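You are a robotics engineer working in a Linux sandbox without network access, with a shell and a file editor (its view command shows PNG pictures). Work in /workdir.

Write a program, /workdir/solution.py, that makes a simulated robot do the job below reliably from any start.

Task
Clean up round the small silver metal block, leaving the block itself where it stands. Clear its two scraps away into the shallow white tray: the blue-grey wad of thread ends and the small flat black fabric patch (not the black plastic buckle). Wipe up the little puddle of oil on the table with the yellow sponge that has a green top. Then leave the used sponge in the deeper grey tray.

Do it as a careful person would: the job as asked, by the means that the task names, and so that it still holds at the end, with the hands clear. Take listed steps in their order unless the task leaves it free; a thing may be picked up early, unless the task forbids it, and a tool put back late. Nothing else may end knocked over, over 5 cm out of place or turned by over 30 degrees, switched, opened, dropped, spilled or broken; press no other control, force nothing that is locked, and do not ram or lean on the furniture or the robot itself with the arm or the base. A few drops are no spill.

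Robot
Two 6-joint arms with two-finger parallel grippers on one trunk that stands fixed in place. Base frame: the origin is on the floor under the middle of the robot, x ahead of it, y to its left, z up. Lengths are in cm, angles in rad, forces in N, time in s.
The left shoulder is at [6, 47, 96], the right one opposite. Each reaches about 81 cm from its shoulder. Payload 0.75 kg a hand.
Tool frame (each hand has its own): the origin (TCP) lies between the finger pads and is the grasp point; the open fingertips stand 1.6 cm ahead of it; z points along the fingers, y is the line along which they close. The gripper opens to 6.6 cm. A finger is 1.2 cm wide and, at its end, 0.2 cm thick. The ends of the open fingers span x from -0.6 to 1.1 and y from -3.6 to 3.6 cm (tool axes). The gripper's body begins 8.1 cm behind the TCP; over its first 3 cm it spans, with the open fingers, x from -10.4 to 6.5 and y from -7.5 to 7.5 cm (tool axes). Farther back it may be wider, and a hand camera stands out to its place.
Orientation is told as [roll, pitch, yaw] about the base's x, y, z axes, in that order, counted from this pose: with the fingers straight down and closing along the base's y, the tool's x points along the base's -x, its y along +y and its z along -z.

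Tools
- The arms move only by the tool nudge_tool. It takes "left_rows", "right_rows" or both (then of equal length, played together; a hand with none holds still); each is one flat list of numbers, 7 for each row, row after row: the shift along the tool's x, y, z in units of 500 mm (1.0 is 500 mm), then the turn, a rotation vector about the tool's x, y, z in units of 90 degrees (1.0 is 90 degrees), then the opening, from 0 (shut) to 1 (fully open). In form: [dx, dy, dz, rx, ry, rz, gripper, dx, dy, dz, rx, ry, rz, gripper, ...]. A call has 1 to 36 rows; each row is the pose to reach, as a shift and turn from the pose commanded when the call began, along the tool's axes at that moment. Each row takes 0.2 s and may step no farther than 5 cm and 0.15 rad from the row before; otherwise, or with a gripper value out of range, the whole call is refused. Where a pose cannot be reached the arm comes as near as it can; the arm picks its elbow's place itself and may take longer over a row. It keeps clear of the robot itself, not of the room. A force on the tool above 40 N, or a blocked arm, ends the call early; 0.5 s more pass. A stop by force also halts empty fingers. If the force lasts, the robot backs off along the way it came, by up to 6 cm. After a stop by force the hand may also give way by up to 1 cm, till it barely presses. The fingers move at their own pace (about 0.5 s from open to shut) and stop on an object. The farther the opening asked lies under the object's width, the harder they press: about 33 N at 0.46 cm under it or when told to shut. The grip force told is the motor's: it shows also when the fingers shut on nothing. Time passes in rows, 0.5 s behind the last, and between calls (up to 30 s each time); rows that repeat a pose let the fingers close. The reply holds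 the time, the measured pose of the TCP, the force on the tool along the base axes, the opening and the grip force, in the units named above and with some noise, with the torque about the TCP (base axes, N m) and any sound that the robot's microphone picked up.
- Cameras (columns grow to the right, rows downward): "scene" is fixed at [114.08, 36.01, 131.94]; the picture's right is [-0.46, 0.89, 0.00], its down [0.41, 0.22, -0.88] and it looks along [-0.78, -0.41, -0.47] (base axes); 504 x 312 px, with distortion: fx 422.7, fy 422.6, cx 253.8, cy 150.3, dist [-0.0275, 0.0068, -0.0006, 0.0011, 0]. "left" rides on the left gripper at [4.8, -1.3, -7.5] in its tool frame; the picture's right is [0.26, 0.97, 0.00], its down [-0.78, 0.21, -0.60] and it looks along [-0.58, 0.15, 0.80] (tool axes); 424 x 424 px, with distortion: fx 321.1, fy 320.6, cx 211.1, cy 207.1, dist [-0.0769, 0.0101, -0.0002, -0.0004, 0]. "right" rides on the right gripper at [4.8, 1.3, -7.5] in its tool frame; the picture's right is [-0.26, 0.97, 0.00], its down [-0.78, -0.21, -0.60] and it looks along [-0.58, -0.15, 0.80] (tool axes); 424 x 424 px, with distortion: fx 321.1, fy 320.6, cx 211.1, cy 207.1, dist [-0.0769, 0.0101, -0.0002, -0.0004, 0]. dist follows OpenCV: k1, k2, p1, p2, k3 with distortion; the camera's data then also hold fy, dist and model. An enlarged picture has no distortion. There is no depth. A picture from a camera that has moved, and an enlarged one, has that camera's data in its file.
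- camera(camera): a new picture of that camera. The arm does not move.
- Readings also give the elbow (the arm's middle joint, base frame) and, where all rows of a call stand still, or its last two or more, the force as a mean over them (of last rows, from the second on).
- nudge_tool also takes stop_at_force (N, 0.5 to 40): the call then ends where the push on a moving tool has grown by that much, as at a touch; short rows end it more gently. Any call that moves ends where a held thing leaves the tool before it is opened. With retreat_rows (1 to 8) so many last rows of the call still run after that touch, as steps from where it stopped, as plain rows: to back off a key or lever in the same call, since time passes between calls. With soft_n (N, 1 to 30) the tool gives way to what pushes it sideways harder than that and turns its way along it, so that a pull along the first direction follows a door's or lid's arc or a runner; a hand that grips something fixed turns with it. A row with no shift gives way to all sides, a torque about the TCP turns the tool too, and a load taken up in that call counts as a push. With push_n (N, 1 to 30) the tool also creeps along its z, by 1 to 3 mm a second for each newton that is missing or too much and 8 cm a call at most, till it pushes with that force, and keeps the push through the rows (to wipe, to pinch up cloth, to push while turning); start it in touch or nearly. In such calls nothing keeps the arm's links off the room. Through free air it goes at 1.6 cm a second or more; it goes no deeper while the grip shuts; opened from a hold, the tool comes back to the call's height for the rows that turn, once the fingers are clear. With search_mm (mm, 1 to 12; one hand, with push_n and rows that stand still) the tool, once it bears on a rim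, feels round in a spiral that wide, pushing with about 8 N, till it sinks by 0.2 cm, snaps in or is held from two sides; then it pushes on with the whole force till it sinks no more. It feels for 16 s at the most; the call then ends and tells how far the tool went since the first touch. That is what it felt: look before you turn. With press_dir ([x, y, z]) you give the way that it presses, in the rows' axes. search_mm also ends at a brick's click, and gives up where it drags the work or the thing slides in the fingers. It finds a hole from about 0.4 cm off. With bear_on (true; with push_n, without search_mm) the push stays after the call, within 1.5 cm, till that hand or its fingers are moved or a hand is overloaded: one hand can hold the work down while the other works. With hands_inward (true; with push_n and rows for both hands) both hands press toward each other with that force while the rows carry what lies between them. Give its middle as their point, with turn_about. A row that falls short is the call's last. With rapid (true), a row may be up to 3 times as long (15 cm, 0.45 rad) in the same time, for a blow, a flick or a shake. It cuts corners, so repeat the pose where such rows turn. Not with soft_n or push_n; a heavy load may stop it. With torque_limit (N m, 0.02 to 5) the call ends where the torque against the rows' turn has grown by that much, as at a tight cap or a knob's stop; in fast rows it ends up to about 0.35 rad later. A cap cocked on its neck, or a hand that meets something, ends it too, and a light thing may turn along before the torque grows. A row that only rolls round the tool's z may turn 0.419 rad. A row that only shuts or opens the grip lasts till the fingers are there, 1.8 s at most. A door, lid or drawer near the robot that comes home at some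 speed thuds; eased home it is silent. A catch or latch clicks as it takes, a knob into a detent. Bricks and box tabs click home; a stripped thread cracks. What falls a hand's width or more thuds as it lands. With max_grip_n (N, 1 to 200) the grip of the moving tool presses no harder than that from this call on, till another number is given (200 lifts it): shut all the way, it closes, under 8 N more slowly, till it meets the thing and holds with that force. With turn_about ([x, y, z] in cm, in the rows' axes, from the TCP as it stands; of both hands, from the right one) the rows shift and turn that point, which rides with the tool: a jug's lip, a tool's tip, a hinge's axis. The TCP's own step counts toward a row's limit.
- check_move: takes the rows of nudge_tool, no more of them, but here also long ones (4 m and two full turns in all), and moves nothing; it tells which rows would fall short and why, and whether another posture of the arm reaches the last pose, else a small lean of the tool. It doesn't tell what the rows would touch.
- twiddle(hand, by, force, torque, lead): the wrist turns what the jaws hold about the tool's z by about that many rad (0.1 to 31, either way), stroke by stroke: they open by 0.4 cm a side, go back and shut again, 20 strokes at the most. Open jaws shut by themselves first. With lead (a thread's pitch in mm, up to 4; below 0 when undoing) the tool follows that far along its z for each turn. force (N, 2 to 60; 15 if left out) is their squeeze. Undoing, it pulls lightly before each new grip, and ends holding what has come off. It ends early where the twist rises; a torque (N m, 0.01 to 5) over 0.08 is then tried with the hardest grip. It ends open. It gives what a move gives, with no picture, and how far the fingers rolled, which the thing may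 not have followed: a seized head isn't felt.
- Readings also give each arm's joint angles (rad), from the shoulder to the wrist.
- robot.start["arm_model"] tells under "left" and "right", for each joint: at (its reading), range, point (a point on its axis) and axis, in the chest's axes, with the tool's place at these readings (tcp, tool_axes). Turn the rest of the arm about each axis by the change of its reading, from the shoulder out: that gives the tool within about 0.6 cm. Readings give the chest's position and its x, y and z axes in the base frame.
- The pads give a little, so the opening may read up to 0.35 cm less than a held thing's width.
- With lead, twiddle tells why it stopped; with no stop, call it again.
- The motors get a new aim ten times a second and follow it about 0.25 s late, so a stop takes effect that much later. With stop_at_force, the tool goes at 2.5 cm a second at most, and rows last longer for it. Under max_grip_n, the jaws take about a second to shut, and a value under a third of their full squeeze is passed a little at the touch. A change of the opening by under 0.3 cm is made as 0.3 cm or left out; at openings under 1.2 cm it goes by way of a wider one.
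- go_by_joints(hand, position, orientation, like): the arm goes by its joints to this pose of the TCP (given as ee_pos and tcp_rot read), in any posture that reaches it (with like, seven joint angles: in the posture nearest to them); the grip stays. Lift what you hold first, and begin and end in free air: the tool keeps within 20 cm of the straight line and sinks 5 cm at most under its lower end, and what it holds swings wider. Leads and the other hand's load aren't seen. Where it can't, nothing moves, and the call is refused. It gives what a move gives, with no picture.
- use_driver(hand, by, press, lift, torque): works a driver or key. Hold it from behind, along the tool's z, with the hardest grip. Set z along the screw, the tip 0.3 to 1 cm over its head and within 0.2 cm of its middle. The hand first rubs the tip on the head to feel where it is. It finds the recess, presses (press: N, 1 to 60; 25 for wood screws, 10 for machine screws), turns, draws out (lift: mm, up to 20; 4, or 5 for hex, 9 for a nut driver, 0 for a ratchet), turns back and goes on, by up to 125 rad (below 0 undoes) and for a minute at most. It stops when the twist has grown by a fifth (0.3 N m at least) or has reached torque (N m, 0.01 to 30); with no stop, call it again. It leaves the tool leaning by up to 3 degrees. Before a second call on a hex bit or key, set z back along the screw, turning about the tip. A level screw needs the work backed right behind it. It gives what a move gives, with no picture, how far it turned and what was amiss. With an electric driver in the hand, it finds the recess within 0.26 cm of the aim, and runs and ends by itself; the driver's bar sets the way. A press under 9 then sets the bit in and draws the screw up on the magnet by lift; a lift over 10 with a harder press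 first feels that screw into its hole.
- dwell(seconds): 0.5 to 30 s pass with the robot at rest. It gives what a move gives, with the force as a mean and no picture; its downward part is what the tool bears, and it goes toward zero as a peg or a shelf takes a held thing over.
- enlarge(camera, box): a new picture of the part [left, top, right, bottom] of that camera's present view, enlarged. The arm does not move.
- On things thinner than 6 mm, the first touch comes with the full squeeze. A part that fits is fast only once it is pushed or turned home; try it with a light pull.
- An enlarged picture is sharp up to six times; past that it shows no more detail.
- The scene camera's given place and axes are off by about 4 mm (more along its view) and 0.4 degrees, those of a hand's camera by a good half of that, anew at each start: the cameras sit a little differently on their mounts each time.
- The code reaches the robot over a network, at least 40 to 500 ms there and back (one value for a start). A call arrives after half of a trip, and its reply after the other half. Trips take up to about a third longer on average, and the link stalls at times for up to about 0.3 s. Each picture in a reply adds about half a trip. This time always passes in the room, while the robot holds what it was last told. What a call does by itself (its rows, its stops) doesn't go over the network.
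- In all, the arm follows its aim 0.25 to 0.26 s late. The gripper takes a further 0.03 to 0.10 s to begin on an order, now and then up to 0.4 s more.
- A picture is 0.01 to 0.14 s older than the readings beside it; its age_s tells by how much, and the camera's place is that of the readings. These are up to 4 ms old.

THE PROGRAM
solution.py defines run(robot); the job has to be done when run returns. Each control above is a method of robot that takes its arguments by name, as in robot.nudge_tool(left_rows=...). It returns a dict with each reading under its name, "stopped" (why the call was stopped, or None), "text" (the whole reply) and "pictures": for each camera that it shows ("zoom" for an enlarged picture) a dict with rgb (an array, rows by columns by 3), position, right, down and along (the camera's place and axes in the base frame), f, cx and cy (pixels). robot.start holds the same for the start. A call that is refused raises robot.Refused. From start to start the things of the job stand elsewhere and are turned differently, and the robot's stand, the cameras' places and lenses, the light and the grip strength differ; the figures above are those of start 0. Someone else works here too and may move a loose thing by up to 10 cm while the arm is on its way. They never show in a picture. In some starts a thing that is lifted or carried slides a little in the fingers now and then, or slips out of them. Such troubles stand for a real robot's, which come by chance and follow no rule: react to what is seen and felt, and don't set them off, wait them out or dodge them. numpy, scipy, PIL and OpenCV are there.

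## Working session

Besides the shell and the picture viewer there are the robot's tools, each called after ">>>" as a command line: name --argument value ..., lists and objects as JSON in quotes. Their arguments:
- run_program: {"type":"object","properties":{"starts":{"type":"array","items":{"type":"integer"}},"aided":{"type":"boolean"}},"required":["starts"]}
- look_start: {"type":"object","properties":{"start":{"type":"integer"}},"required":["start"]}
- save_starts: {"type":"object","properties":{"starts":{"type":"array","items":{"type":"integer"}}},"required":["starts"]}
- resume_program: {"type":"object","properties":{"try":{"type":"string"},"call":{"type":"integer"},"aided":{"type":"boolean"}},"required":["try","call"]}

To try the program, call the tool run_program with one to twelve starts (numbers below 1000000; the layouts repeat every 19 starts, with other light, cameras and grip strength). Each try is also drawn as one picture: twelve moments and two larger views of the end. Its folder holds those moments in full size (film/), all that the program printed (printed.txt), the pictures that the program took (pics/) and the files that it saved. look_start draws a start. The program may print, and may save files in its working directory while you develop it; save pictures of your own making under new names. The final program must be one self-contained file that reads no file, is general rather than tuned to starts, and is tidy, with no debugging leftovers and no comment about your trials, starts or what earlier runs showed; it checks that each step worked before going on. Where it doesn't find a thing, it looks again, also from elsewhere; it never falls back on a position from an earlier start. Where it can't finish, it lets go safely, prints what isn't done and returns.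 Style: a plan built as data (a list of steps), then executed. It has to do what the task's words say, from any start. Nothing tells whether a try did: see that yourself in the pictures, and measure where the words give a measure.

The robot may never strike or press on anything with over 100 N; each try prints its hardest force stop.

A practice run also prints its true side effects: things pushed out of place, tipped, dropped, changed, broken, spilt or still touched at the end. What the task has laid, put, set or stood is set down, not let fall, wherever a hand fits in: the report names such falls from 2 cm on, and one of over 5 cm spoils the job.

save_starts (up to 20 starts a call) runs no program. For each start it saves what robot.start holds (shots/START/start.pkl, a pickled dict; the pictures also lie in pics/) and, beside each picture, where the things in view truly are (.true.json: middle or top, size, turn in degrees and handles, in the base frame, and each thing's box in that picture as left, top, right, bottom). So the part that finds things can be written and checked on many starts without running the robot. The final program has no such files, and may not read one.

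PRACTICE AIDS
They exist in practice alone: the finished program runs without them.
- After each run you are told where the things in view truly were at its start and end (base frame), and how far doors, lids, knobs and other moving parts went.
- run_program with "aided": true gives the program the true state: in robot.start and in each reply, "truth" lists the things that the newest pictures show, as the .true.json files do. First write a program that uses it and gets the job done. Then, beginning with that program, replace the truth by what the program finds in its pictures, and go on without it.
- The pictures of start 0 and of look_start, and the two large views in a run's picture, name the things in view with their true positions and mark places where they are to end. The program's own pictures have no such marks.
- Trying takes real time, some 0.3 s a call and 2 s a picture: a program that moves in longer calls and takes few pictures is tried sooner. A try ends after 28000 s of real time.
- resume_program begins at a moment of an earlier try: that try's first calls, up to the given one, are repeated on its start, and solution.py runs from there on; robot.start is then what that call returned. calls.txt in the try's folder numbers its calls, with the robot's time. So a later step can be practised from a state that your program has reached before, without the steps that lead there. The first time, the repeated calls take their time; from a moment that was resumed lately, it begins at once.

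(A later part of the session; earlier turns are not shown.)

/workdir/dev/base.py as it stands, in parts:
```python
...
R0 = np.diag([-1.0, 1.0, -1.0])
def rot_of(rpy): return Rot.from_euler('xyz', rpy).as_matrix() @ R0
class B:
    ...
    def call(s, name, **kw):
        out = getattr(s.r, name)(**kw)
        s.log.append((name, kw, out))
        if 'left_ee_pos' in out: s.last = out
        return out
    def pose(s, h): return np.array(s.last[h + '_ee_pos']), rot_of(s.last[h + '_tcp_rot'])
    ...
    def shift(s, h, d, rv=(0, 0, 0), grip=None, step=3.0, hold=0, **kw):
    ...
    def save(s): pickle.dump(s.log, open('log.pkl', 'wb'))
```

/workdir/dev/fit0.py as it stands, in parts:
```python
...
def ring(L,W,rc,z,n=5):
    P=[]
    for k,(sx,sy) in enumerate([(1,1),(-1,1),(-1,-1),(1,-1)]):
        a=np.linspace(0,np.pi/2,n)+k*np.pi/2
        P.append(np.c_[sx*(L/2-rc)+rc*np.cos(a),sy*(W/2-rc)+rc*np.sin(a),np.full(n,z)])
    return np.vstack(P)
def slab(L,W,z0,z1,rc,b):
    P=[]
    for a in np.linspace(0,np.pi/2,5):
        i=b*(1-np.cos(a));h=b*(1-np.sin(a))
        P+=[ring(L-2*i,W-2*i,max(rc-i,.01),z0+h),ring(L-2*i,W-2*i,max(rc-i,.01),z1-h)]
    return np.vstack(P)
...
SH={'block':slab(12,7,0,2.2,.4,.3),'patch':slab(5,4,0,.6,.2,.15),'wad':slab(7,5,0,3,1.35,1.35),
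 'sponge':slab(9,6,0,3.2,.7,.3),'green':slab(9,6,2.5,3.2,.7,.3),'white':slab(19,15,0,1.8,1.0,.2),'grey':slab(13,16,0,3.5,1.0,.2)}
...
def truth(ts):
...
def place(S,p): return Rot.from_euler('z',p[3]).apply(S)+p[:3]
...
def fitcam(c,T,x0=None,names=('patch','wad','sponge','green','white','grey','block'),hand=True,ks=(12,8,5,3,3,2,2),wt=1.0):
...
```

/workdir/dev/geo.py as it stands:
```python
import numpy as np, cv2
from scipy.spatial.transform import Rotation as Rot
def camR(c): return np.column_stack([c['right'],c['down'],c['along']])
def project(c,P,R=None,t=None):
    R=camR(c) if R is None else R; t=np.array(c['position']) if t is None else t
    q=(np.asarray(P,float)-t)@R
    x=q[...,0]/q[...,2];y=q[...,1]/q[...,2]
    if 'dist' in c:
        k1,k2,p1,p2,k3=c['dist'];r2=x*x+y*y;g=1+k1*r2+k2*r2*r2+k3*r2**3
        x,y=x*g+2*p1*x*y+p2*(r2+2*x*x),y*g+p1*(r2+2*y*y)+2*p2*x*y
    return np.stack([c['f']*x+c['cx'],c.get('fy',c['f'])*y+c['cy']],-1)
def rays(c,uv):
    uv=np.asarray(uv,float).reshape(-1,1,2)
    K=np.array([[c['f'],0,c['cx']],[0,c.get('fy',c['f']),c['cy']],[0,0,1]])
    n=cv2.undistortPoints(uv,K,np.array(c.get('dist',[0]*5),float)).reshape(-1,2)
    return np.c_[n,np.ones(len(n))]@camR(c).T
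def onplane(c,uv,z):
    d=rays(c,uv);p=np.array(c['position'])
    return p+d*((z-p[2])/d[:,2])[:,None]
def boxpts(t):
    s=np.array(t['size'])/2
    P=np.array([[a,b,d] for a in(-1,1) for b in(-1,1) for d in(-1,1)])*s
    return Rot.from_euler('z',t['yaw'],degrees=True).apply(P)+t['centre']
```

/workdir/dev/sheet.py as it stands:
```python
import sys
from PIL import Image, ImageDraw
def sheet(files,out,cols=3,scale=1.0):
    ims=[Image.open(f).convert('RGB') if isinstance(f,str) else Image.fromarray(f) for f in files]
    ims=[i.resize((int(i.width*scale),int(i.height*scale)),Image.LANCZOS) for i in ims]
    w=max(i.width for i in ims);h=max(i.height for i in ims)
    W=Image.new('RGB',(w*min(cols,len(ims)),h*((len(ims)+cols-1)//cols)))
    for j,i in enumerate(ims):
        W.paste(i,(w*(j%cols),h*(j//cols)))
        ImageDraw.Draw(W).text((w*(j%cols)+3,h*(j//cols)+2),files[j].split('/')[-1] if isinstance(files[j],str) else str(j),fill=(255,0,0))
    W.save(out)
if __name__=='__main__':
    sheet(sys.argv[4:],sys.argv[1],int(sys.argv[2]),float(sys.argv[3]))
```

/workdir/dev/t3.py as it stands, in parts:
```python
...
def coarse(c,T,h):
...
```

View /workdir/pics/003_start0.png

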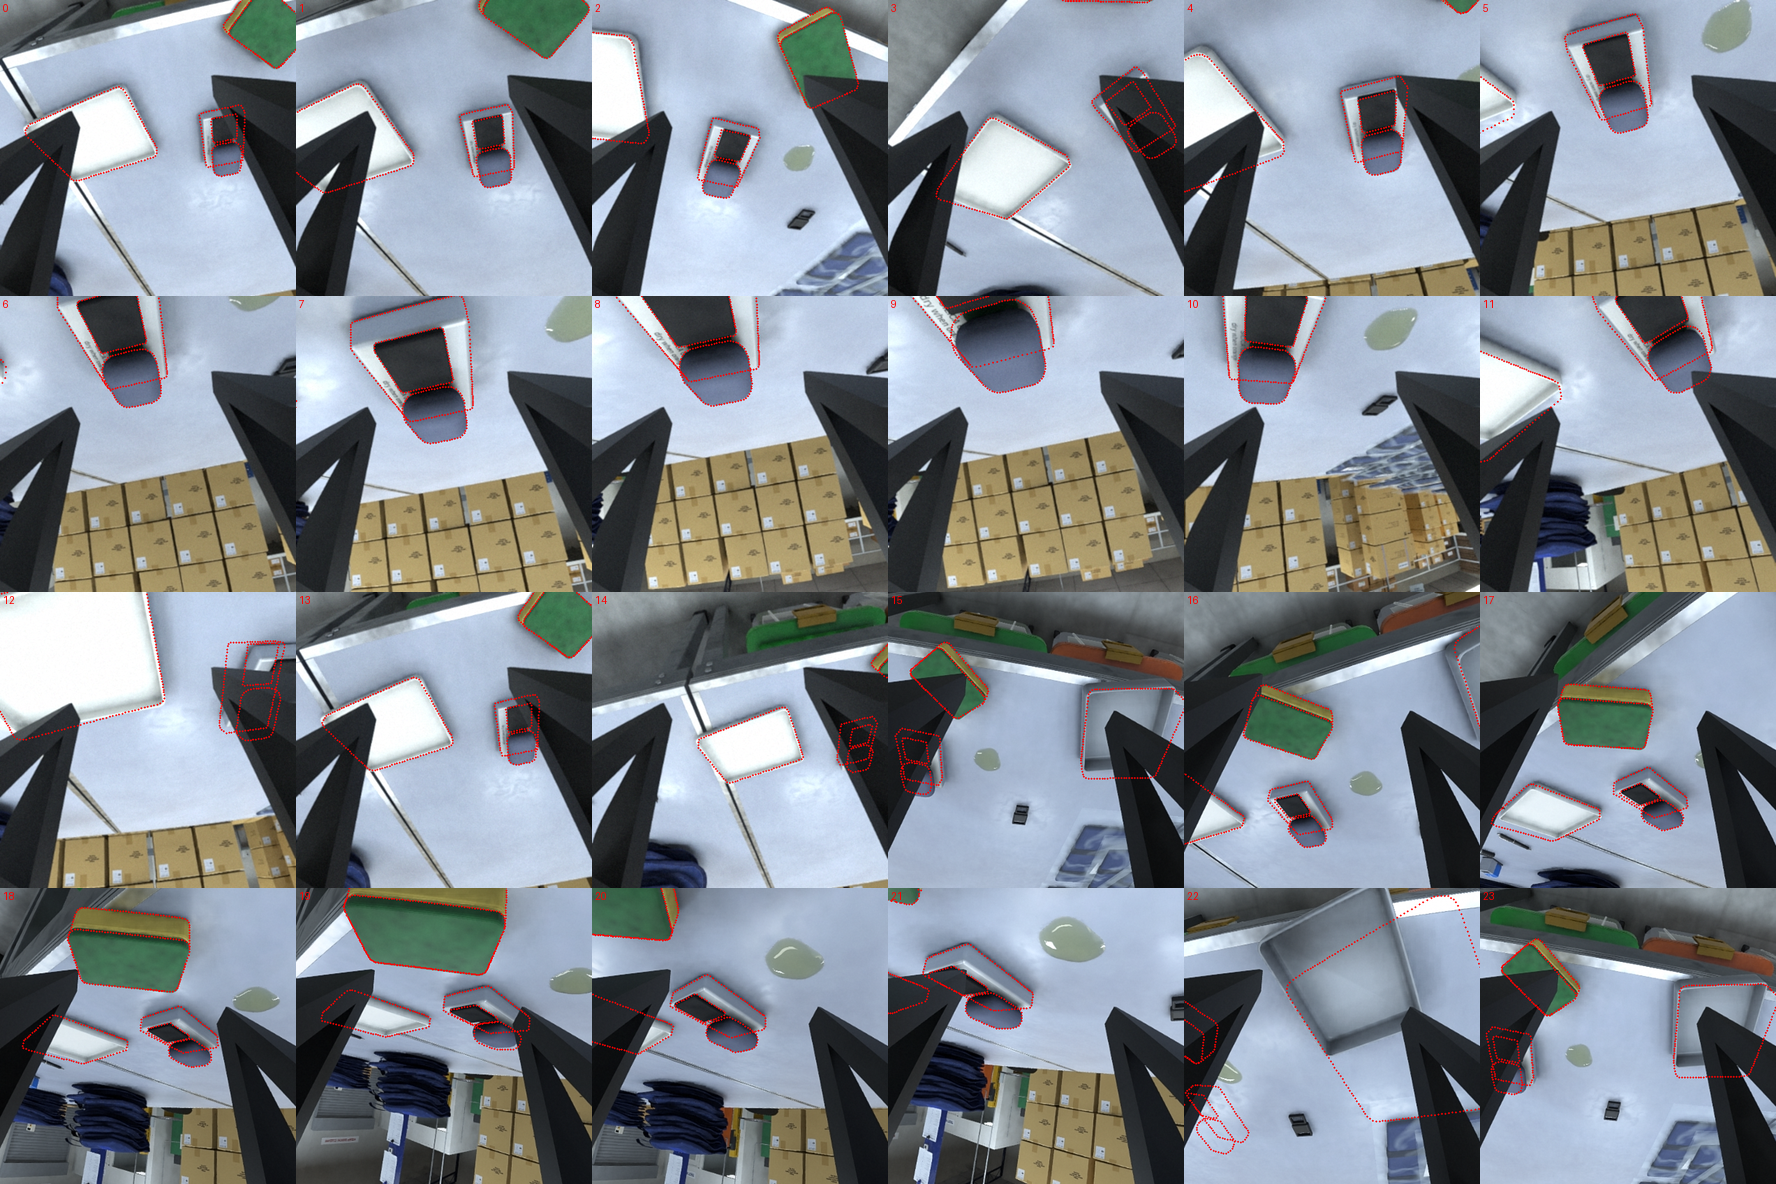

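```bash
cd /workdir; cat > dev/t4.py <<'EOF'
import sys; sys.argv=sys.argv[:1]
from t3 import *
L=pickle.load(open(f'runs/003_start0/log.pkl','rb'));T=truth(L[0][2]['truth'])
C=[(kw['camera'],o['pictures'][kw['camera']]) for n,kw,o in L if n=='camera']
ims=[]
for i in (1,17):
    h,c=C[i];x,info=fitcam(c,T,coarse(c,T,h),hand=h,ks=(20,16,12,8,5,3,3,2,2))
    im=cv2.resize(c['rgb'],None,fx=3,fy=3,interpolation=cv2.INTER_CUBIC)
    for v,n,r in zip(info['V'],info['N'],info['r']):
        p=(v+.5)*3-.5;cv2.line(im,tuple(p.round().astype(int).tolist()),tuple((p+n*r*12).round().astype(int).tolist()),(255,0,0),1)
    ims.append(im[:800,200:1172])
sheet(ims,'pics/a.png',2,1)
EOF
python3 dev/t4.py
```

```text
(no output)
```

View /workdir/pics/a.png

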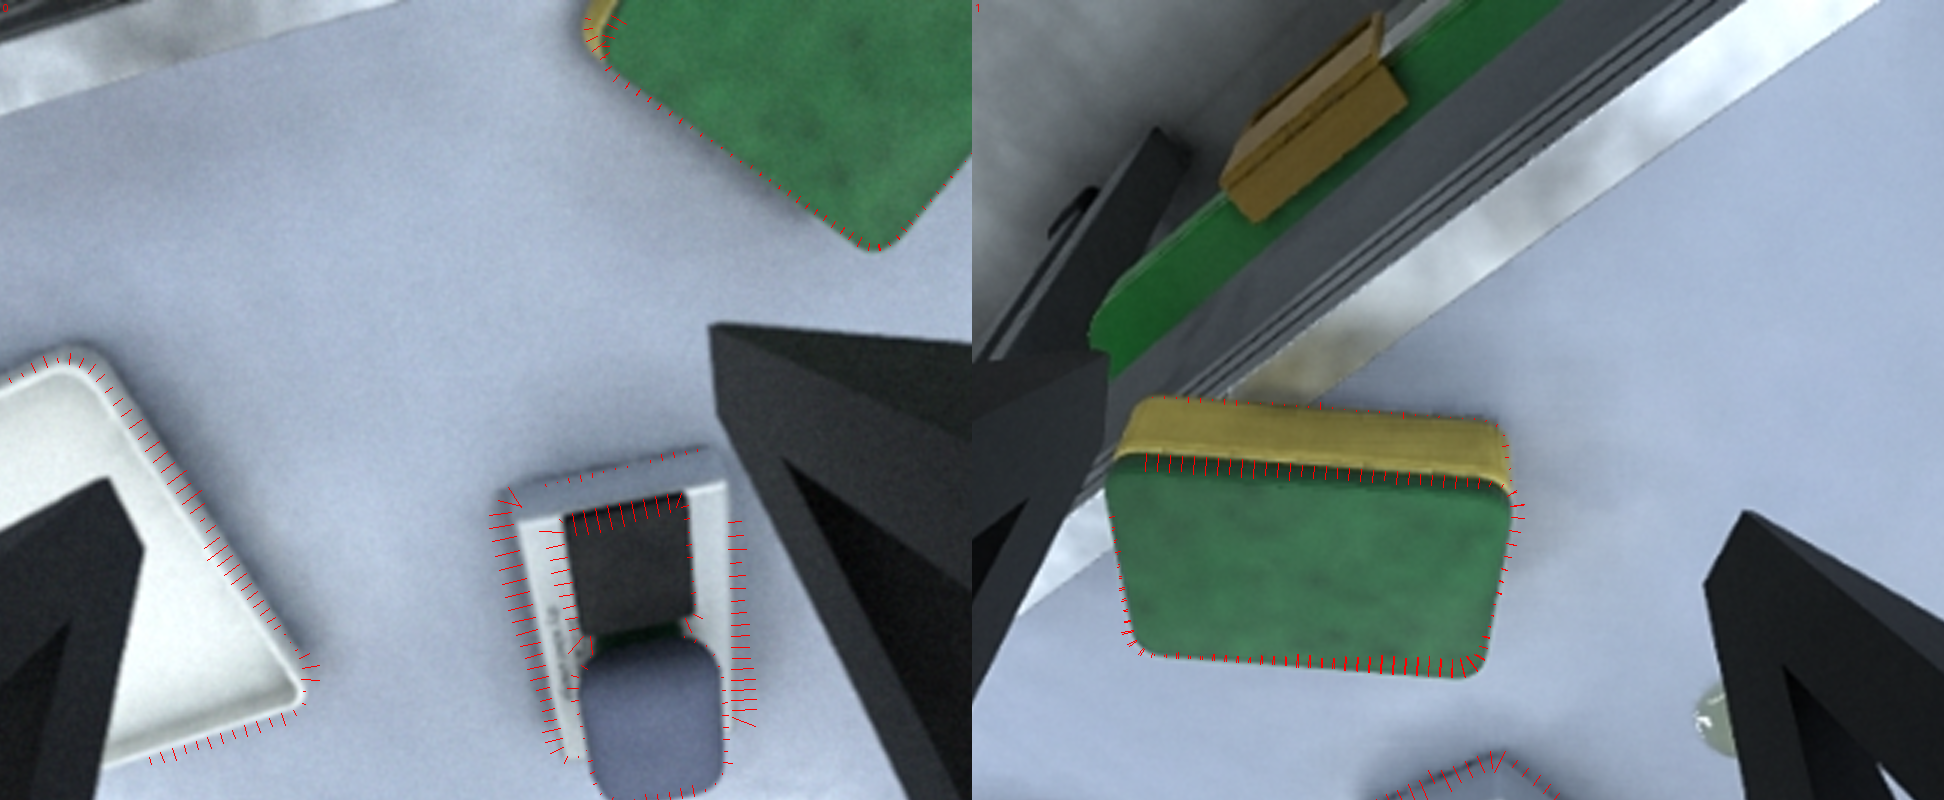

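```bash
cd /workdir; cat > dev/t5.py <<'EOF'
import sys; sys.argv=sys.argv[:1]
from t3 import *
import fit0
from scipy.sparse import lil_matrix
P0=dict(pL=5,pW=4,ph=.6,pb=.15,wL=7,wW=5,wh=3,wr=1.35,wb=1.35,sL=9,sW=6,sr=.7,sb=.3,sz=0,gL=9,gW=6,gz=2.2,gt=3.2,gr=.7,gb=.3,bL=11.6,bW=6.6,bz=2.15,tL=18.8,tW=14.8,tz=1.75,tr=1.)
K=list(P0)
def shapes(v):
    p=dict(zip(K,v));g=slab(p['gL'],p['gW'],p['gz'],p['gt'],p['gr'],p['gb'])
    return dict(patch=slab(p['pL'],p['pW'],0,p['ph'],.2,p['pb']),wad=slab(p['wL'],p['wW'],0,p['wh'],p['wr'],p['wb']),green=g,
      sponge=np.vstack([g,slab(p['sL'],p['sW'],p['sz'],2.2,p['sr'],p['sb'])]),block=ring(p['bL'],p['bW'],.3,p['bz']),white=ring(p['tL'],p['tW'],p['tr'],p['tz']))
def undist(c):
    Km=np.array([[c['f'],0,c['cx']],[0,c['fy'],c['cy']],[0,0,1]]);d=dict(c);d['rgb']=cv2.undistort(c['rgb'],Km,np.array(c['dist']));d.pop('dist');return d
v=np.array([P0[k] for k in K],float);D=[]
for run in ['003_start0','003_start7']:
    L=pickle.load(open(f'runs/{run}/log.pkl','rb'));T=truth(L[0][2]['truth']);T.pop('grey');last=None;i=-1
    for n,kw,o in L[1:]:
        if 'left_ee_pos' in o:last=o
        if n!='camera':continue
        i+=1
        if i in(3,12,14,15,22,23):continue
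        h=kw['camera'];c=undist(o['pictures'][h]);D.append(dict(run=run,h=h,c=c,T=T,o=last,x=coarse(c,T,h),am=L[0][2]['arm_model'][h]))
for it in range(3):
    fit0.SH.update(shapes(v))
    for d in D: d['x'],d['info']=fitcam(d['c'],d['T'],d['x'],hand=d['h'],ks=(20,16,12,8,5,3,3,2,2) if it==0 else (3,2,2))
    def res1(d,S,x):
        c=d['c'];I=d['info'];R=Rot.from_rotvec(x[:3]).as_matrix()@camR(c);r=np.zeros(len(I['V']))
        for n in set(I['lab']):
            m=I['lab']==n;uv=project(c,place(S[n],d['T'][n]),R,c['position']+x[3:])
            r[m]=(I['N'][m]@uv.T).max(1)-np.sum(I['N'][m]*I['V'][m],1)
        return r
    def res(z):
        S=shapes(z[:len(K)]);return np.concatenate([res1(d,S,z[len(K)+6*i:][:6]) for i,d in enumerate(D)]+[(z[:len(K)]-[P0[k] for k in K])*10])
    z=np.r_[v,np.concatenate([d['x'] for d in D])];n=len(res(z));J=lil_matrix((n,len(z)));J[:,:len(K)]=1;a=0
    for i,d in enumerate(D):J[a:a+len(d['info']['V']),len(K)+6*i:len(K)+6*i+6]=1;a+=len(d['info']['V'])
    s=least_squares(res,z,jac_sparsity=J,loss='soft_l1',f_scale=.4,x_scale='jac',max_nfev=12);v=s.x[:len(K)]
    for i,d in enumerate(D):d['x']=s.x[len(K)+6*i:][:6]
    print(dict(zip(K,v.round(2).tolist())),np.median(abs(s.fun)))
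for d in D:
    h=d['h'];c=d['c'];x=d['x'];p=np.array(d['o'][h+'_ee_pos']);R=rot_of(d['o'][h+'_tcp_rot'])
    dp=c['position']+x[3:]+Rot.from_rotvec(x[:3]).apply(p-c['position'])-p;d['dp']=dp
    print(h[0],p.round(0),'rot',np.degrees(x[:3]).round(1),'tool',np.degrees(R.T@x[:3]).round(1),'tcp',dp,np.median(abs(res1(d,shapes(v),x))).round(2))
pickle.dump((D,shapes(v)),open('dev/D.pkl','wb'))
EOF
time python3 dev/t5.py
```

```text
{'pL': 5.04, 'pW': 3.99, 'ph': 0.56, 'pb': 0.2, 'wL': 7.07, 'wW': 4.98, 'wh': 2.96, 'wr': 1.53, 'wb': 1.34, 'sL': 9.19, 'sW': 6.18, 'sr': 0.74, 'sb': 0.19, 'sz': 0.05, 'gL': 9.13, 'gW': 6.19, 'gz': 2.26, 'gt': 3.21, 'gr': 0.69, 'gb': 0.28, 'bL': 11.51, 'bW': 6.59, 'bz': 2.04, 'tL': 18.74, 'tW': 14.83, 'tz': 1.69, 'tr': 0.97} 0.24442550636443272
{'pL': 5.04, 'pW': 3.98, 'ph': 0.57, 'pb': 0.23, 'wL': 7.06, 'wW': 4.98, 'wh': 2.96, 'wr': 1.54, 'wb': 1.33, 'sL': 9.3, 'sW': 6.35, 'sr': 0.82, 'sb': 0.2, 'sz': 0.12, 'gL': 9.2, 'gW': 6.27, 'gz': 2.36, 'gt': 3.22, 'gr': 0.71, 'gb': 0.21, 'bL': 11.43, 'bW': 6.61, 'bz': 1.98, 'tL': 18.74, 'tW': 14.85, 'tz': 1.59, 'tr': 1.0} 0.2223373928290009
{'pL': 5.02, 'pW': 3.97, 'ph': 0.57, 'pb': 0.22, 'wL': 7.06, 'wW': 4.97, 'wh': 2.95, 'wr': 1.55, 'wb': 1.32, 'sL': 9.37, 'sW': 6.41, 'sr': 0.83, 'sb': 0.16, 'sz': 0.18, 'gL': 9.26, 'gW': 6.32, 'gz': 2.44, 'gt': 3.23, 'gr': 0.74, 'gb': 0.17, 'bL': 11.38, 'bW': 6.62, 'bz': 1.96, 'tL': 18.72, 'tW': 14.82, 'tz': 1.53, 'tr': 0.94} 0.20575832677216965
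r [ 40. -20. 105.] rot [ 0.5 -3.2  2.1] tool [-0.5 -3.2 -2.1] tcp [-0.37  1.2   0.77] 0.31
r [ 44. -14. 100.] rot [ 0.3 -3.5  2.1] tool [-0.3 -3.5 -2.1] tcp [-0.45  1.34  0.41] 0.23
r [ 44. -14. 100.] rot [ 0.7 -3.3  2.1] tool [ 1.1 -3.2 -2.1] tcp [-0.52  1.23  0.49] 0.23
r [ 48. -14.  94.] rot [ 0.9 -3.5  2.8] tool [-1.4 -3.4 -2.6] tcp [-0.55  1.02  0.56] 0.28
r [52. -9. 94.] rot [ 0.6 -3.2  3.2] tool [-1.9 -3.2 -2.7] tcp [-0.86  1.17  0.71] 0.24
r [55. -9. 92.] rot [ 1.3 -2.6  3.8] tool [-3.3 -2.6 -2.3] tcp [-1.1   1.13  0.85] 0.15
r [56. -9. 88.] rot [ 1.4 -2.5  4. ] tool [-3.4 -2.5 -2.5] tcp [-1.13  1.21  0.87] 0.22
r [58. -9. 89.] rot [ 1.  -2.1  4.4] tool [-3.8 -2.2 -2.4] tcp [-1.38  1.35  0.79] 0.16
r [61. -9. 89.] rot [ 1.  -2.3  4.1] tool [-3.6 -2.2 -2.2] tcp [-1.32  1.28  0.86] 0.32
r [54. -9. 92.] rot [ 1.  -4.2  2.7] tool [-0.6 -4.2 -3. ] tcp [-1.13  0.83  0.96] 0.25
r [ 54. -12.  92.] rot [ 1.2 -1.6  3.8] tool [-3.6 -1.  -2.2] tcp [-0.87  1.24  0.8 ] 0.24
r [ 40. -20. 105.] rot [ 0.4 -3.2  2.1] tool [-0.4 -3.1 -2.1] tcp [-0.39  1.21  0.81] 0.27
l [36.  6. 98.] rot [-0.4 -0.4 -4. ] tool [ 0.1 -0.6  4. ] tcp [-0.13 -0.37 -0.62] 0.16
l [38.  6. 94.] rot [ 0.3 -0.7 -3.7] tool [-0.1 -0.2  3.8] tcp [-0.09 -0.43 -0.45] 0.2
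l [40.  4. 92.] rot [ 1.3 -1.8 -3.2] tool [-0.3 -0.2  3.8] tcp [ 0.07 -0.47 -0.37] 0.19
l [42.  2. 90.] rot [ 1.6 -2.2 -2.7] tool [-0.3 -0.2  3.8] tcp [ 0.15 -0.41 -0.28] 0.22
l [50.  6. 92.] rot [ 1.6 -1.5 -3.3] tool [-0.3  0.3  4. ] tcp [-0.17 -0.3   0.04] 0.18
l [52.  6. 90.] rot [ 2.  -2.5 -1.9] tool [-1.2 -0.6  3.5] tcp [-0.09 -0.64 -0.36] 0.2
r [ 40. -20. 105.] rot [-1.6  0.1  2.4] tool [ 1.6  0.1 -2.4] tcp [-0.06 -0.08 -0.28] 0.16
r [ 44. -14. 100.] rot [-1.7 -0.   2.3] tool [ 1.7 -0.  -2.3] tcp [-0.08 -0.16 -0.28] 0.25
r [ 44. -14. 100.] rot [-1.6  0.2  2.2] tool [ 1.3  1.  -2.2] tcp [-0.05 -0.1  -0.28] 0.18
r [ 48. -14.  94.] rot [-0.3  0.8  2.9] tool [-0.2  0.9 -2.9] tcp [-0.08 -0.78  0.03] 0.21
r [52. -9. 94.] rot [-1.8  0.3  2.1] tool [ 0.8  0.3 -2.7] tcp [ 0.16 -0.51 -0.15] 0.18
r [55. -9. 92.] rot [-1.6 -0.2  1.6] tool [ 0.4 -0.2 -2.3] tcp [ 0.18 -0.57 -0.22] 0.21
r [56. -9. 88.] rot [-1.9 -0.3  1.8] tool [ 0.6 -0.3 -2.6] tcp [ 0.24 -0.48 -0.23] 0.3
r [58. -9. 89.] rot [-2.  -0.6  1.5] tool [ 0.4 -0.6 -2.4] tcp [ 0.32 -0.56 -0.15] 0.26
r [61. -9. 89.] rot [-1.8 -0.1  1.3] tool [ 0.4 -0.1 -2.2] tcp [ 0.3  -0.49 -0.12] 0.21
r [54. -9. 92.] rot [-2.2 -0.3  2. ] tool [ 0.6  0.9 -2.9] tcp [ 0.17 -0.22 -0.47] 0.14
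r [ 54. -12.  92.] rot [-0.1  8.1  0.5] tool [ 2.1  7.6 -2. ] tcp [ 1.32 -0.64  1.43] 0.44
r [ 40. -20. 106.] rot [-1.8  0.1  2.3] tool [ 1.7  0.1 -2.4] tcp [-0.07 -0.01 -0.26] 0.15
l [36.  6. 98.] rot [-0.4  1.8 -0.4] tool [1.3 1.3 0.4] tcp [-0.13  0.36  0.04] 0.15
l [38.  6. 94.] rot [-0.1  1.7 -0. ] tool [ 1.3  1.  -0.2] tcp [-0.08  0.36  0.11] 0.16
l [40.  4. 92.] rot [0.3 1.4 0.6] tool [ 0.5  1.1 -1. ] tcp [ 0.08  0.42 -0.09] 0.13
l [42.  2. 90.] rot [0.5 1.2 0.9] tool [-0.1  1.1 -1.1] tcp [ 0.26  0.48 -0.18] 0.15
l [50.  6. 92.] rot [0.  1.2 0.3] tool [ 0.6  0.8 -0.8] tcp [-0.19  0.4   0.04] 0.16
l [52.  6. 90.] rot [0.6 1.4 0.7] tool [-0.1  1.4 -0.8] tcp [-0.14  0.63  0.02] 0.19
real	0m24.063s
user	0m23.744s
sys	0m0.389s
```

```bash
cd /workdir; cat > dev/t6.py <<'EOF'
from fit0 import *
D,S=pickle.load(open('dev/D.pkl','rb'))
def fk(am,q):
    R=np.eye(3);t=np.zeros(3);ax=[];pt=[]
    for j in (0,1,3,4,5,6):
        a=np.array(am['axis'][j]);a/=np.linalg.norm(a);p=np.array(am['point'][j])
        ax.append(R@a);pt.append(R@p+t)
        r=Rot.from_rotvec(a*(q[j]-am['at'][j])).as_matrix();t=t+R@(p-r@p);R=R@r
    return R@np.array(am['tcp'])+t+[0,0,96],np.array(ax),np.array(pt)+[0,0,96]
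for run in ['003_start0','003_start7']:
  for h in ['right','left']:
    A=[];b=[];G=[]
    for d in D:
        if d['run']!=run or d['h']!=h or abs(d['x'][1])>.12:continue
        p,ax,pt=fk(d['am'],d['o'][h+'_joint angles']);p0=np.array(d['o'][h+'_ee_pos'])
        J=np.vstack([ax.T*57.3,np.cross(ax,p-pt).T*3])
        m=[(.5,(pt[1]+pt[2])/2,1),(.5,pt[2],2),(.4,pt[3],3),(.8,(pt[4]+p)/2,5)]
        tq=np.array([sum(np.cross(c-pt[j],[0,0,-9.8*w])@ax[j]/100 for w,c,k in m if k>=j) for j in range(6)])
        A.append(J);G.append(J*tq);b.append(np.r_[np.degrees(d['x'][:3]),d['dp']*3]);
    print('fk err',p-p0)
    A=np.vstack(A);b=np.concatenate(b);G=np.vstack(G)
    for M in (A,np.c_[A,G[:,[1,2,3,4]]]):
        x=np.linalg.lstsq(np.vstack([M,np.eye(M.shape[1])*8]),np.r_[b,np.zeros(M.shape[1])],rcond=None)[0];r=(M@x-b).reshape(-1,6)
        print(run,h,np.degrees(x),'rms deg',r[:,:3].std(0),'cm',r[:,3:].std(0)/3,'mean',r.mean(0))
EOF
python3 dev/t6.py
```

```text
fk err [-0.   -0.02  0.01]
003_start0 right [ 1.51 -2.01  2.57 -1.02 -3.33 -0.52] rms deg [0.41 0.39 0.11] cm [0.13 0.41 0.27] mean [ 0.04  0.6  -0.04  0.28  0.08 -0.07]
003_start0 right [ 1.56 -3.08 -3.29 -1.09 -3.56 -0.32  0.13  1.85 -0.64  0.57] rms deg [0.62 0.56 0.18] cm [0.1  0.36 0.17] mean [ 0.03  0.41 -0.1   0.2   0.05 -0.02]
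fk err [-0.07  0.02 -0.06]
003_start0 left [ 0.36  0.68 -0.44 -0.29 -0.47 -3.3 ] rms deg [0.29 0.3  0.45] cm [0.15 0.09 0.19] mean [-0.15  0.18 -0.21  0.07  0.03  0.05]
003_start0 left [ 0.37  1.85  1.09 -0.3  -0.41 -3.29 -0.16 -0.47  0.15 -0.13] rms deg [0.35 0.28 0.45] cm [0.15 0.09 0.15] mean [-0.13  0.18 -0.2   0.08  0.03  0.04]
fk err [-0.02  0.01  0.04]
003_start7 right [-0.15  0.27 -0.12 -0.53  0.66 -2.38] rms deg [0.66 0.31 0.17] cm [0.13 0.22 0.11] mean [-0.04  0.11 -0.18  0.01 -0.01  0.06]
003_start7 right [-0.17  1.06 -0.18 -0.4   0.74 -2.38 -0.1   0.02 -0.62 -0.48] rms deg [0.65 0.32 0.18] cm [0.11 0.21 0.1 ] mean [-0.04  0.16 -0.17  0.03  0.01  0.03]
fk err [-0.01  0.01 -0.04]
003_start7 left [-0.62 -0.17  0.04  1.45  1.14 -0.87] rms deg [0.24 0.08 0.15] cm [0.12 0.04 0.08] mean [-0.04 -0.04 -0.05  0.01  0.03 -0.01]
003_start7 left [-0.61  0.41 -0.15  1.44  0.96 -0.86 -0.08  0.05 -0.09  0.73] rms deg [0.17 0.1  0.15] cm [0.11 0.05 0.07] mean [-0.03 -0.03 -0.05  0.01  0.02  0.  ]
```

```bash
cd /workdir; cat > dev/t7.py <<'EOF'
from fit0 import *
for i in range(19):
    d=pickle.load(open(f'shots/{i}/start.pkl','rb'));c=d['pictures']['scene'];f=c['rgb'].astype(float)
    T=truth(sum([json.load(open(f'shots/{i}/pics/000_{k}.true.json'))['things'] for k in('scene','left','right')],[])) if (json:=__import__('json')) else 0
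    H,W=f.shape[:2];vv,uu=np.mgrid[:H,:W];P=onplane(c,np.c_[uu.ravel(),vv.ravel()],80).reshape(H,W,3)
    m=((f[...,1]-f[...,2])>8)&(P[...,0]>54)&(P[...,0]<70)&(abs(P[...,1]-2)<9)&(f[...,1]>90)&(f[...,1]-f[...,0]<25)&(f[...,1]-f[...,2]<60)
    q=P[m];s=T['sponge'];out=[]
    for y in(47,-47):
        best=[]
        for t in (0,20,30,40,45):
            best.append(min(np.linalg.norm([s[0]-20*np.sin(np.radians(t))*np.cos(a)-6,s[1]-20*np.sin(np.radians(t))*np.sin(a)-y,82.3+20*np.cos(np.radians(t))-96]) for a in(s[3],s[3]+np.pi)))
        out.append(np.round(best,0))
    print(i,np.median(q,0)[:2],np.percentile(q,97,0)[:2]-np.percentile(q,3,0)[:2],'sponge',s[:2],round(np.degrees(s[3])%180),out)
EOF
python3 dev/t7.py; python3 - <<'EOF'
from PIL import Image
a=Image.open('/workdir/runs/003_start7/film/05_44s.png') if 0 else None
import glob
fs=sorted(glob.glob('/workdir/runs/003_start7/film/*'));print(fs, Image.open(fs[0]).size)
EOF
python3 dev/sheet.py pics/a.png 2 1.3 $(ls runs/003_start7/film/* | sed -n '5p;6p;9p;10p')
```

```text
0 [60.77  2.99] [4.26 3.57] sponge [44.1 -2.9] 46 [array([63., 62., 62., 62., 62.]), array([59., 52., 48., 45., 44.])]
1 [60.19  2.29] [4.31 3.61] sponge [48.   5.2] 53 [array([60., 59., 59., 59., 59.]), array([67., 60., 57., 54., 53.])]
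2 [59.85  3.58] [4.65 3.83] sponge [45.4 -0.8] 159 [array([62., 56., 54., 51., 50.]), array([61., 59., 58., 58., 58.])]
3 [60.37  3.17] [4.5  3.66] sponge [46.9  2.7] 11 [array([61., 57., 56., 55., 54.]), array([65., 59., 57., 55., 54.])]
4 [59.84  2.78] [4.52 3.56] sponge [47.9 -0.4] 149 [array([64., 57., 54., 51., 50.]), array([63., 62., 62., 62., 62.])]
5 [60.92  2.84] [3.68 2.63] sponge [44.3 -7.4] 110 [array([67., 60., 57., 54., 53.]), array([55., 53., 52., 51., 51.])]
6 [59.97  2.6 ] [4.38 3.24] sponge [47.9  0. ] 136 [array([63., 56., 53., 50., 49.]), array([63., 63., 64., 64., 64.])]
7 [60.11  3.18] [4.05 3.38] sponge [47.4 -5.4] 27 [array([67., 66., 66., 65., 65.]), array([59., 52., 49., 47., 46.])]
8 [60.4  -0.94] [4.88 4.1 ] sponge [ 47.  -10.3] 137 [array([71., 64., 61., 58., 57.]), array([55., 55., 55., 55., 56.])]
9 [60.6   3.69] [4.14 3.79] sponge [46.4 10.8] 4 [array([55., 50., 48., 46., 46.]), array([71., 67., 65., 63., 62.])]
10 [59.06  2.04] [4.26 3.63] sponge [47.4  9.7] 7 [array([56., 52., 50., 48., 48.]), array([70., 66., 64., 62., 61.])]
11 [61.18  0.49] [4.62 3.78] sponge [46.3  2.5] 104 [array([60., 54., 52., 49., 48.]), array([64., 60., 59., 57., 57.])]
12 [59.6  -3.71] [3.58 3.45] sponge [46.9 -6.5] 125 [array([68., 61., 57., 55., 53.]), array([58., 57., 57., 57., 57.])]
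13 [60.31  2.74] [3.75 2.76] sponge [50.1 15.3] 175 [array([55., 49., 46., 44., 43.]), array([77., 73., 72., 71., 70.])]
14 [59.51 -1.7 ] [4.73 4.03] sponge [47.7  0.8] 111 [array([63., 56., 53., 50., 49.]), array([64., 61., 60., 59., 58.])]
15 [60.16  2.81] [4.42 3.69] sponge [46.  -2.8] 91 [array([64., 59., 56., 54., 53.]), array([60., 55., 53., 51., 50.])]
16 [60.41  3.07] [4.13 3.15] sponge [45.1  3.8] 2 [array([59., 54., 52., 51., 50.]), array([64., 60., 58., 57., 56.])]
17 [61.39  2.9 ] [4.47 3.83] sponge [45.7 -5.4] 167 [array([66., 61., 58., 56., 56.]), array([58., 55., 53., 52., 52.])]
18 [59.16  3.38] [4.78 4.01] sponge [47.7  1.8] 121 [array([62., 55., 52., 49., 48.]), array([64., 63., 62., 61., 61.])]
['/workdir/runs/003_start7/film/00_0s.png', '/workdir/runs/003_start7/film/01_12s.png', '/workdir/runs/003_start7/film/02_18s.png', '/workdir/runs/003_start7/film/03_30s.png', '/workdir/runs/003_start7/film/04_35s.png', '/workdir/runs/003_start7/film/05_47s.png', '/workdir/runs/003_start7/film/06_53s.png', '/workdir/runs/003_start7/film/07_65s.png', '/workdir/runs/003_start7/film/08_72s.png', '/workdir/runs/003_start7/film/09_83s.png', '/workdir/runs/003_start7/film/10_88s.png', '/workdir/runs/003_start7/film/11_98s.png'] (640, 400)
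```

View /workdir/pics/a.png

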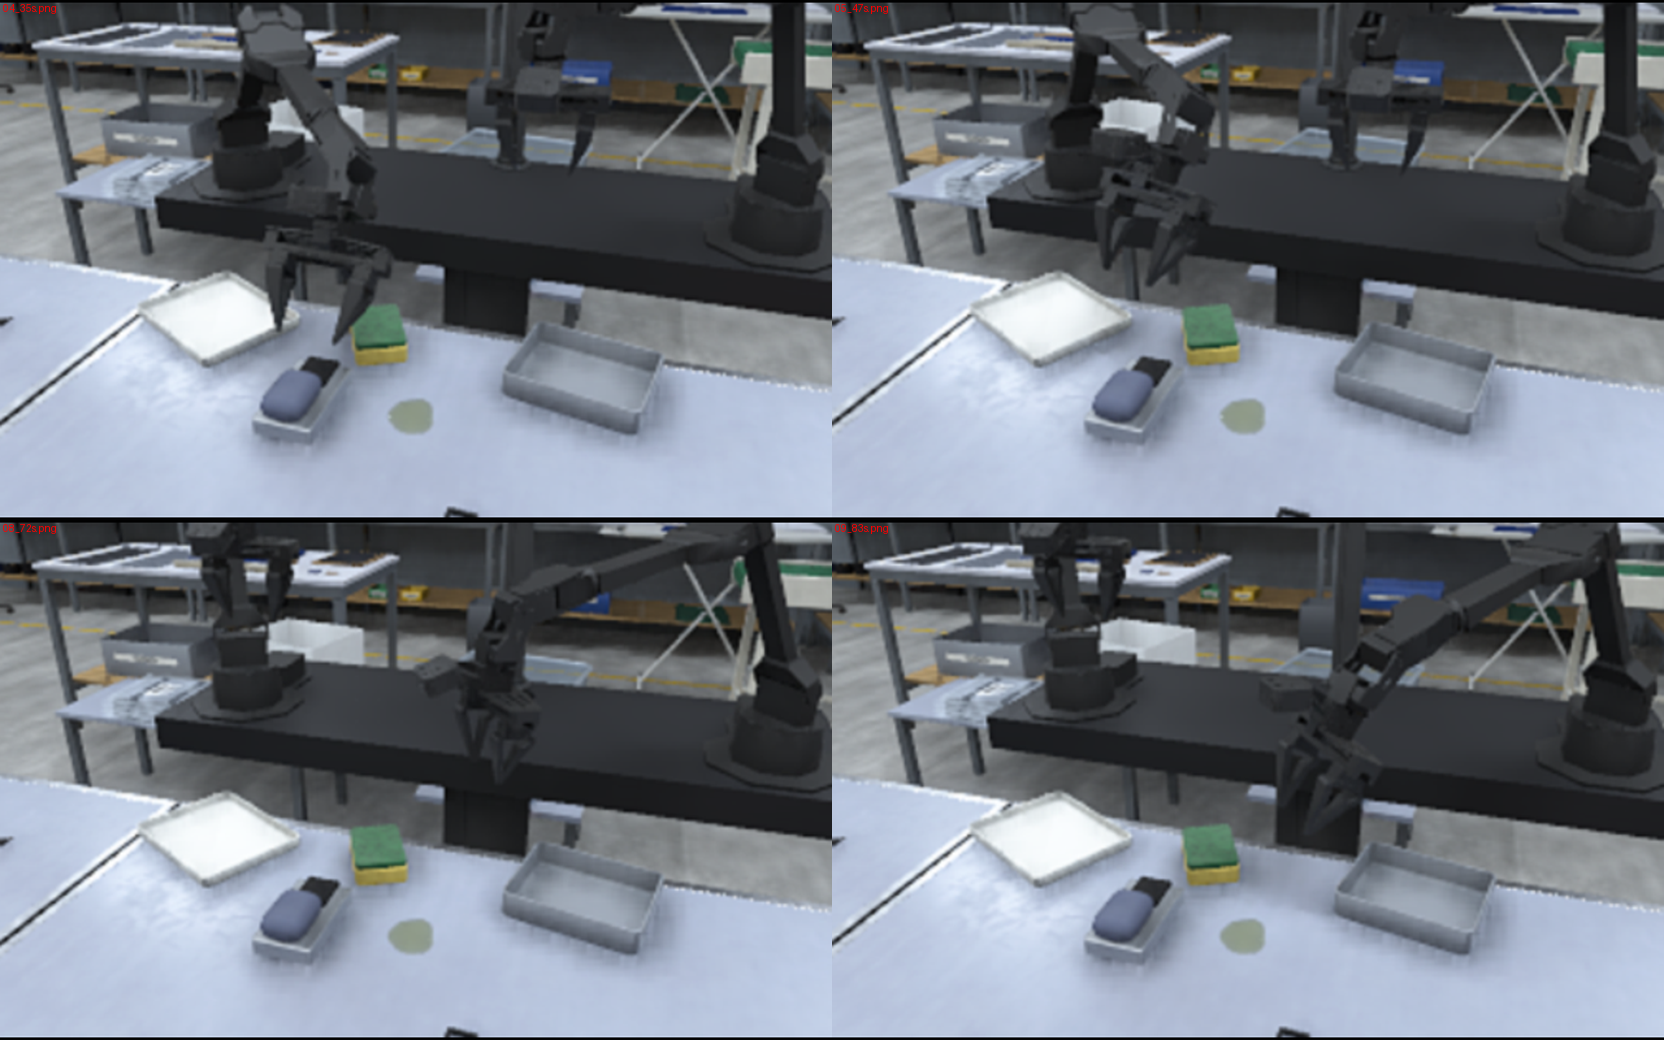

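```bash
cd /workdir; cat > dev/e3.py <<'EOF'
def ori(az, tilt, roll=0):
    return (Rot.from_euler('z', az, degrees=True) * Rot.from_euler('y', -tilt, degrees=True) * Rot.from_euler('x', roll, degrees=True)).as_matrix() @ R0
OFF = {'right': np.radians([-0.15, 0.27, -0.12, -0.53, 0.66, -2.38]), 'left': np.radians([-0.62, -0.17, 0.04, 1.45, 1.14, -0.87])}
def fk(am, q):
    R = np.eye(3); t = np.zeros(3); ax = []; pt = []
    for j in (0, 1, 3, 4, 5, 6):
        a = np.array(am['axis'][j]); a /= np.linalg.norm(a); p = np.array(am['point'][j])
        ax.append(R @ a); pt.append(R @ p + t)
        r = Rot.from_rotvec(a * (q[j] - am['at'][j])).as_matrix(); t = t + R @ (p - r @ p); R = R @ r
    return np.array(ax), np.array(pt) + [0, 0, 96]
class C(B):
    def true(s, h):
        p, R = s.pose(h); ax, pt = fk(s.r.start['arm_model'][h], s.last[h + '_joint angles'])
        return p + np.cross(ax, p - pt).T @ OFF[h], Rot.from_rotvec(ax.T @ OFF[h]).as_matrix() @ R
    def to(s, h, pos, Rg, n=3, tol=0.12, **kw):
        for k in range(n):
            p, R = s.true(h); d = np.array(pos) - p; rv = Rot.from_matrix(Rg @ R.T).as_rotvec()
            if k and np.linalg.norm(d) < tol: break
            s.shift(h, d, rv, hold=1, **kw)
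        s.say(h, 'to %s' % (pos,))
    def say(s, h, tag):
        l = s.last; print(len(s.log) - 1, tag, np.round(s.true(h)[0], 2), 'F', l[h + '_wrist_force'], 'w', l[h + '_grip_width'], l[h + '_gripper_force'], l['stopped'], [v for k, v in l.items() if 'reach' in k or 'sound' in k])
    def see(s, h, name):
        s.call('camera', camera=h)
        o = s.call('enlarge', camera='scene', box=[60, 120, 330, 300])
        print('   ', [{k: v for k, v in t.items() if k != 'size'} for t in o['truth'] if name in t['name']])
def run(robot):
    b = C(robot); h = 'right'
    try:
        R = ori(0, 45)
        b.to(h, [55, -9, 96], R, 1); b.to(h, [63.5, -9, 88], R); b.to(h, [64, -9, 86], R, 1); b.to(h, [64, -9, 84.6], R); b.see(h, 'wad')
        b.shift(h, [0, 0, 0], grip=0, max_grip_n=12); b.say(h, 'shut'); b.see(h, 'wad')
        b.to(h, [62, -9, 91], R, 1); b.see(h, 'wad')
        R = ori(30, 45)
        b.to(h, [50, -25, 89], R, 2); b.see(h, 'wad')
        b.to(h, [50, -25, 84], R, 2)
        for k in range(8):
            b.shift(h, [0, 0, -0.35], hold=2); b.say(h, 'down')
        b.see(h, 'wad')
        b.shift(h, [0, 0, 0], grip=0.92); b.say(h, 'open')
        b.to(h, [49, -25.5, 91], R, 1); b.see(h, 'wad')
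        R = ori(0, 30)
        b.to(h, [57, -9, 90], R, 1, grip=0.85); b.to(h, [58, -9, 86], R); b.see(h, 'patch')
        b.to(h, [58, -9, 85], R)
        for k in range(7):
            b.shift(h, [0, 0, -0.25], hold=2); b.say(h, 'down')
        b.see(h, 'patch')
        b.shift(h, [0, 0, 0], grip=0, max_grip_n=12); b.say(h, 'shut'); b.see(h, 'patch')
        b.to(h, [56, -9, 91], R, 1); b.see(h, 'patch')
        R = ori(0, 30)
        b.to(h, [46, -32, 89], R, 2); b.to(h, [46, -32, 83.5], R, 2)
        for k in range(7):
            b.shift(h, [0, 0, -0.3], hold=2); b.say(h, 'down')
        b.shift(h, [0, 0, 0], grip=0.8); b.say(h, 'open')
        b.to(h, [45, -32, 92], R, 1); b.see(h, 'patch')
        R = ori(26.6, 45)
        b.to(h, [43, -7.6, 90], R, 2, grip=1); b.to(h, [44.7, -6.75, 86.5], R); b.see(h, 'sponge')
    finally:
        b.save()
EOF
cat dev/base.py dev/e3.py > solution.py
```

```text
(no output)
```

>>> run_program --starts '[7]' --aided true

```text
start 7: the program ran to its end; ended at 112 s after 80 calls; force stops 0; side effects: sponge was laid on the spill, not wiped over it; picture: runs/004_start7/film.png
truly, at the start (base frame, cm): wad of thread ends middle [64.8, -9.0, 83.7], turned 0.0 degrees; drip tray top [48.3, -28.5, 80.3], turned -118.0 degrees; hook patch middle [58.5, -9.0, 82.5], turned 0.0 degrees; sponge middle [47.4, -5.4, 81.6]; empty grey tray top [48.8, 20.9, 80.3], turned -12.0 degrees; empty grey tray middle [48.8, 20.9, 81.7], turned -12.0 degrees; drip tray middle [48.3, -28.5, 80.9], turned -118.0 degrees; silica gel cassette middle [62.0, -9.0, 81.1], turned 0.0 degrees
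truly, at the end (base frame, cm): wad of thread ends middle [46.2, -31.2, 81.9]; drip tray top [45.6, -34.6, 80.3], turned -120.0 degrees; hook patch middle [58.2, -9.1, 82.5], turned 0.0 degrees; sponge middle [47.4, -5.4, 81.6], turned -154.0 degrees; empty grey tray top [48.8, 20.9, 80.3], turned -12.0 degrees; silica gel cassette middle [61.7, -9.1, 81.1], turned 0.0 degrees; empty grey tray middle [48.8, 20.9, 81.7], turned -12.0 degrees; drip tray middle [45.6, -34.6, 80.9], turned -120.0 degrees; buckle middle [76.0, 12.0, 80.5], turned 0.0 degrees; first tote near latch middle [42.1, -7.4, 44.4], turned to -0.0 degrees (shut 0.0, open 75.0)
truly, parts that move: first tote near latch turns from 0 (shut) to 75 (open) degrees: -0 at the start, -0 to -0 on the way, -0 at the end
o [58, -9, 85] [ 49.39 -24.35  86.8 ] F [-8.0, -6.1, 6.4] w 5.49 0.1 None ["row 1 (row 1: the arm can't take that pose from this posture; short by 3.0 cm and 0.087 rad)"]
46 down [ 49.42 -24.25  86.68] F [-8.7, -5.0, 6.1] w 5.49 0.0 None []
47 down [ 49.4  -24.26  86.46] F [-9.9, -5.1, 4.9] w 5.49 0.0 None []
48 down [ 49.45 -24.26  86.28] F [-9.4, -4.2, 5.0] w 5.49 0.1 None []
49 down [ 49.49 -24.25  86.13] F [-9.1, -5.4, 4.9] w 5.49 0.1 None []
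50 down [ 49.59 -24.24  85.9 ] F [-8.7, -4.5, 5.0] w 5.49 0.0 None []
51 down [ 49.55 -24.27  85.59] F [-8.6, -3.7, 5.2] w 5.49 0.1 None []
52 down [ 49.59 -24.27  85.43] F [-9.1, -2.6, 6.2] w 5.49 0.1 None []
    [{'name': 'hook patch', 'centre': [58.2, -9.1, 82.5], 'yaw': 0.0, 'tilt': 0, 'foot_top_z': [82.2, 82.8]}]
55 shut [ 49.77 -24.3   85.43] F [-4.9, -2.9, 2.6] w 0.0 15.9 None []
    [{'name': 'hook patch', 'centre': [58.2, -9.1, 82.5], 'yaw': 0.0, 'tilt': 0, 'foot_top_z': [82.2, 82.8]}]
58 to [56, -9, 91] [ 49.79 -24.09  85.45] F [-8.4, -6.4, 5.8] w 0.0 15.5 None ['row 1 (row 1: joint 4 at its end (1 is at the shoulder); short by 2.5 cm and 0.07 rad)']
    [{'name': 'hook patch', 'centre': [58.2, -9.1, 82.5], 'yaw': 0.0, 'tilt': 0, 'foot_top_z': [82.2, 82.8]}]
62 to [46, -32, 89] [ 49.85 -24.04  85.49] F [-0.9, -1.1, 0.2] w 0.0 15.7 None ['row 1 (row 1: joint 4 at its end (1 is at the shoulder); short by 1.8 cm and 0.105 rad)']
64 to [46, -32, 83.5] [ 46.08 -31.95  83.6 ] F [11.3, 7.4, 0.5] w 0.0 15.8 None []
65 down [ 46.05 -32.15  83.53] F [6.8, 4.4, 4.4] w 0.0 15.6 None []
66 down [ 46.05 -32.22  83.5 ] F [3.8, 3.3, 7.3] w 0.0 15.7 None []
67 down [ 46.09 -32.2   83.49] F [3.1, 3.2, 8.3] w 0.0 15.8 None []
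68 down [ 46.11 -32.18  83.39] F [2.7, 3.4, 10.5] w 0.0 15.9 None []
69 down [ 46.18 -32.16  83.16] F [2.6, 2.2, 10.4] w 0.0 16.0 None []
70 down [ 46.21 -32.1   83.01] F [1.1, 2.1, 12.8] w 0.0 15.7 None []
71 down [ 46.31 -32.04  82.83] F [3.4, 4.0, 13.7] w 0.0 15.3 None []
72 open [ 46.26 -32.02  82.79] F [-1.4, 1.1, 10.5] w 5.29 0.2 None []
73 to [45, -32, 92] [ 44.32 -32.71  89.43] F [0.1, -1.3, -10.5] w 5.31 0.1 None []
    [{'name': 'hook patch', 'centre': [58.2, -9.1, 82.5], 'yaw': 0.0, 'tilt': 0, 'foot_top_z': [82.2, 82.8]}]
77 to [43, -7.6, 90] [42.96 -7.37 90.  ] F [-5.3, -6.5, 3.7] w 6.6 0.0 None []
78 to [44.7, -6.75, 86.5] [44.63 -6.77 86.48] F [-8.2, -10.0, 5.2] w 6.6 0.1 None []
    [{'name': 'sponge', 'centre': [47.4, -5.4, 81.6], 'yaw': -154.0, 'tilt': 0, 'foot_top_z': [80.0, 83.2]}]
```

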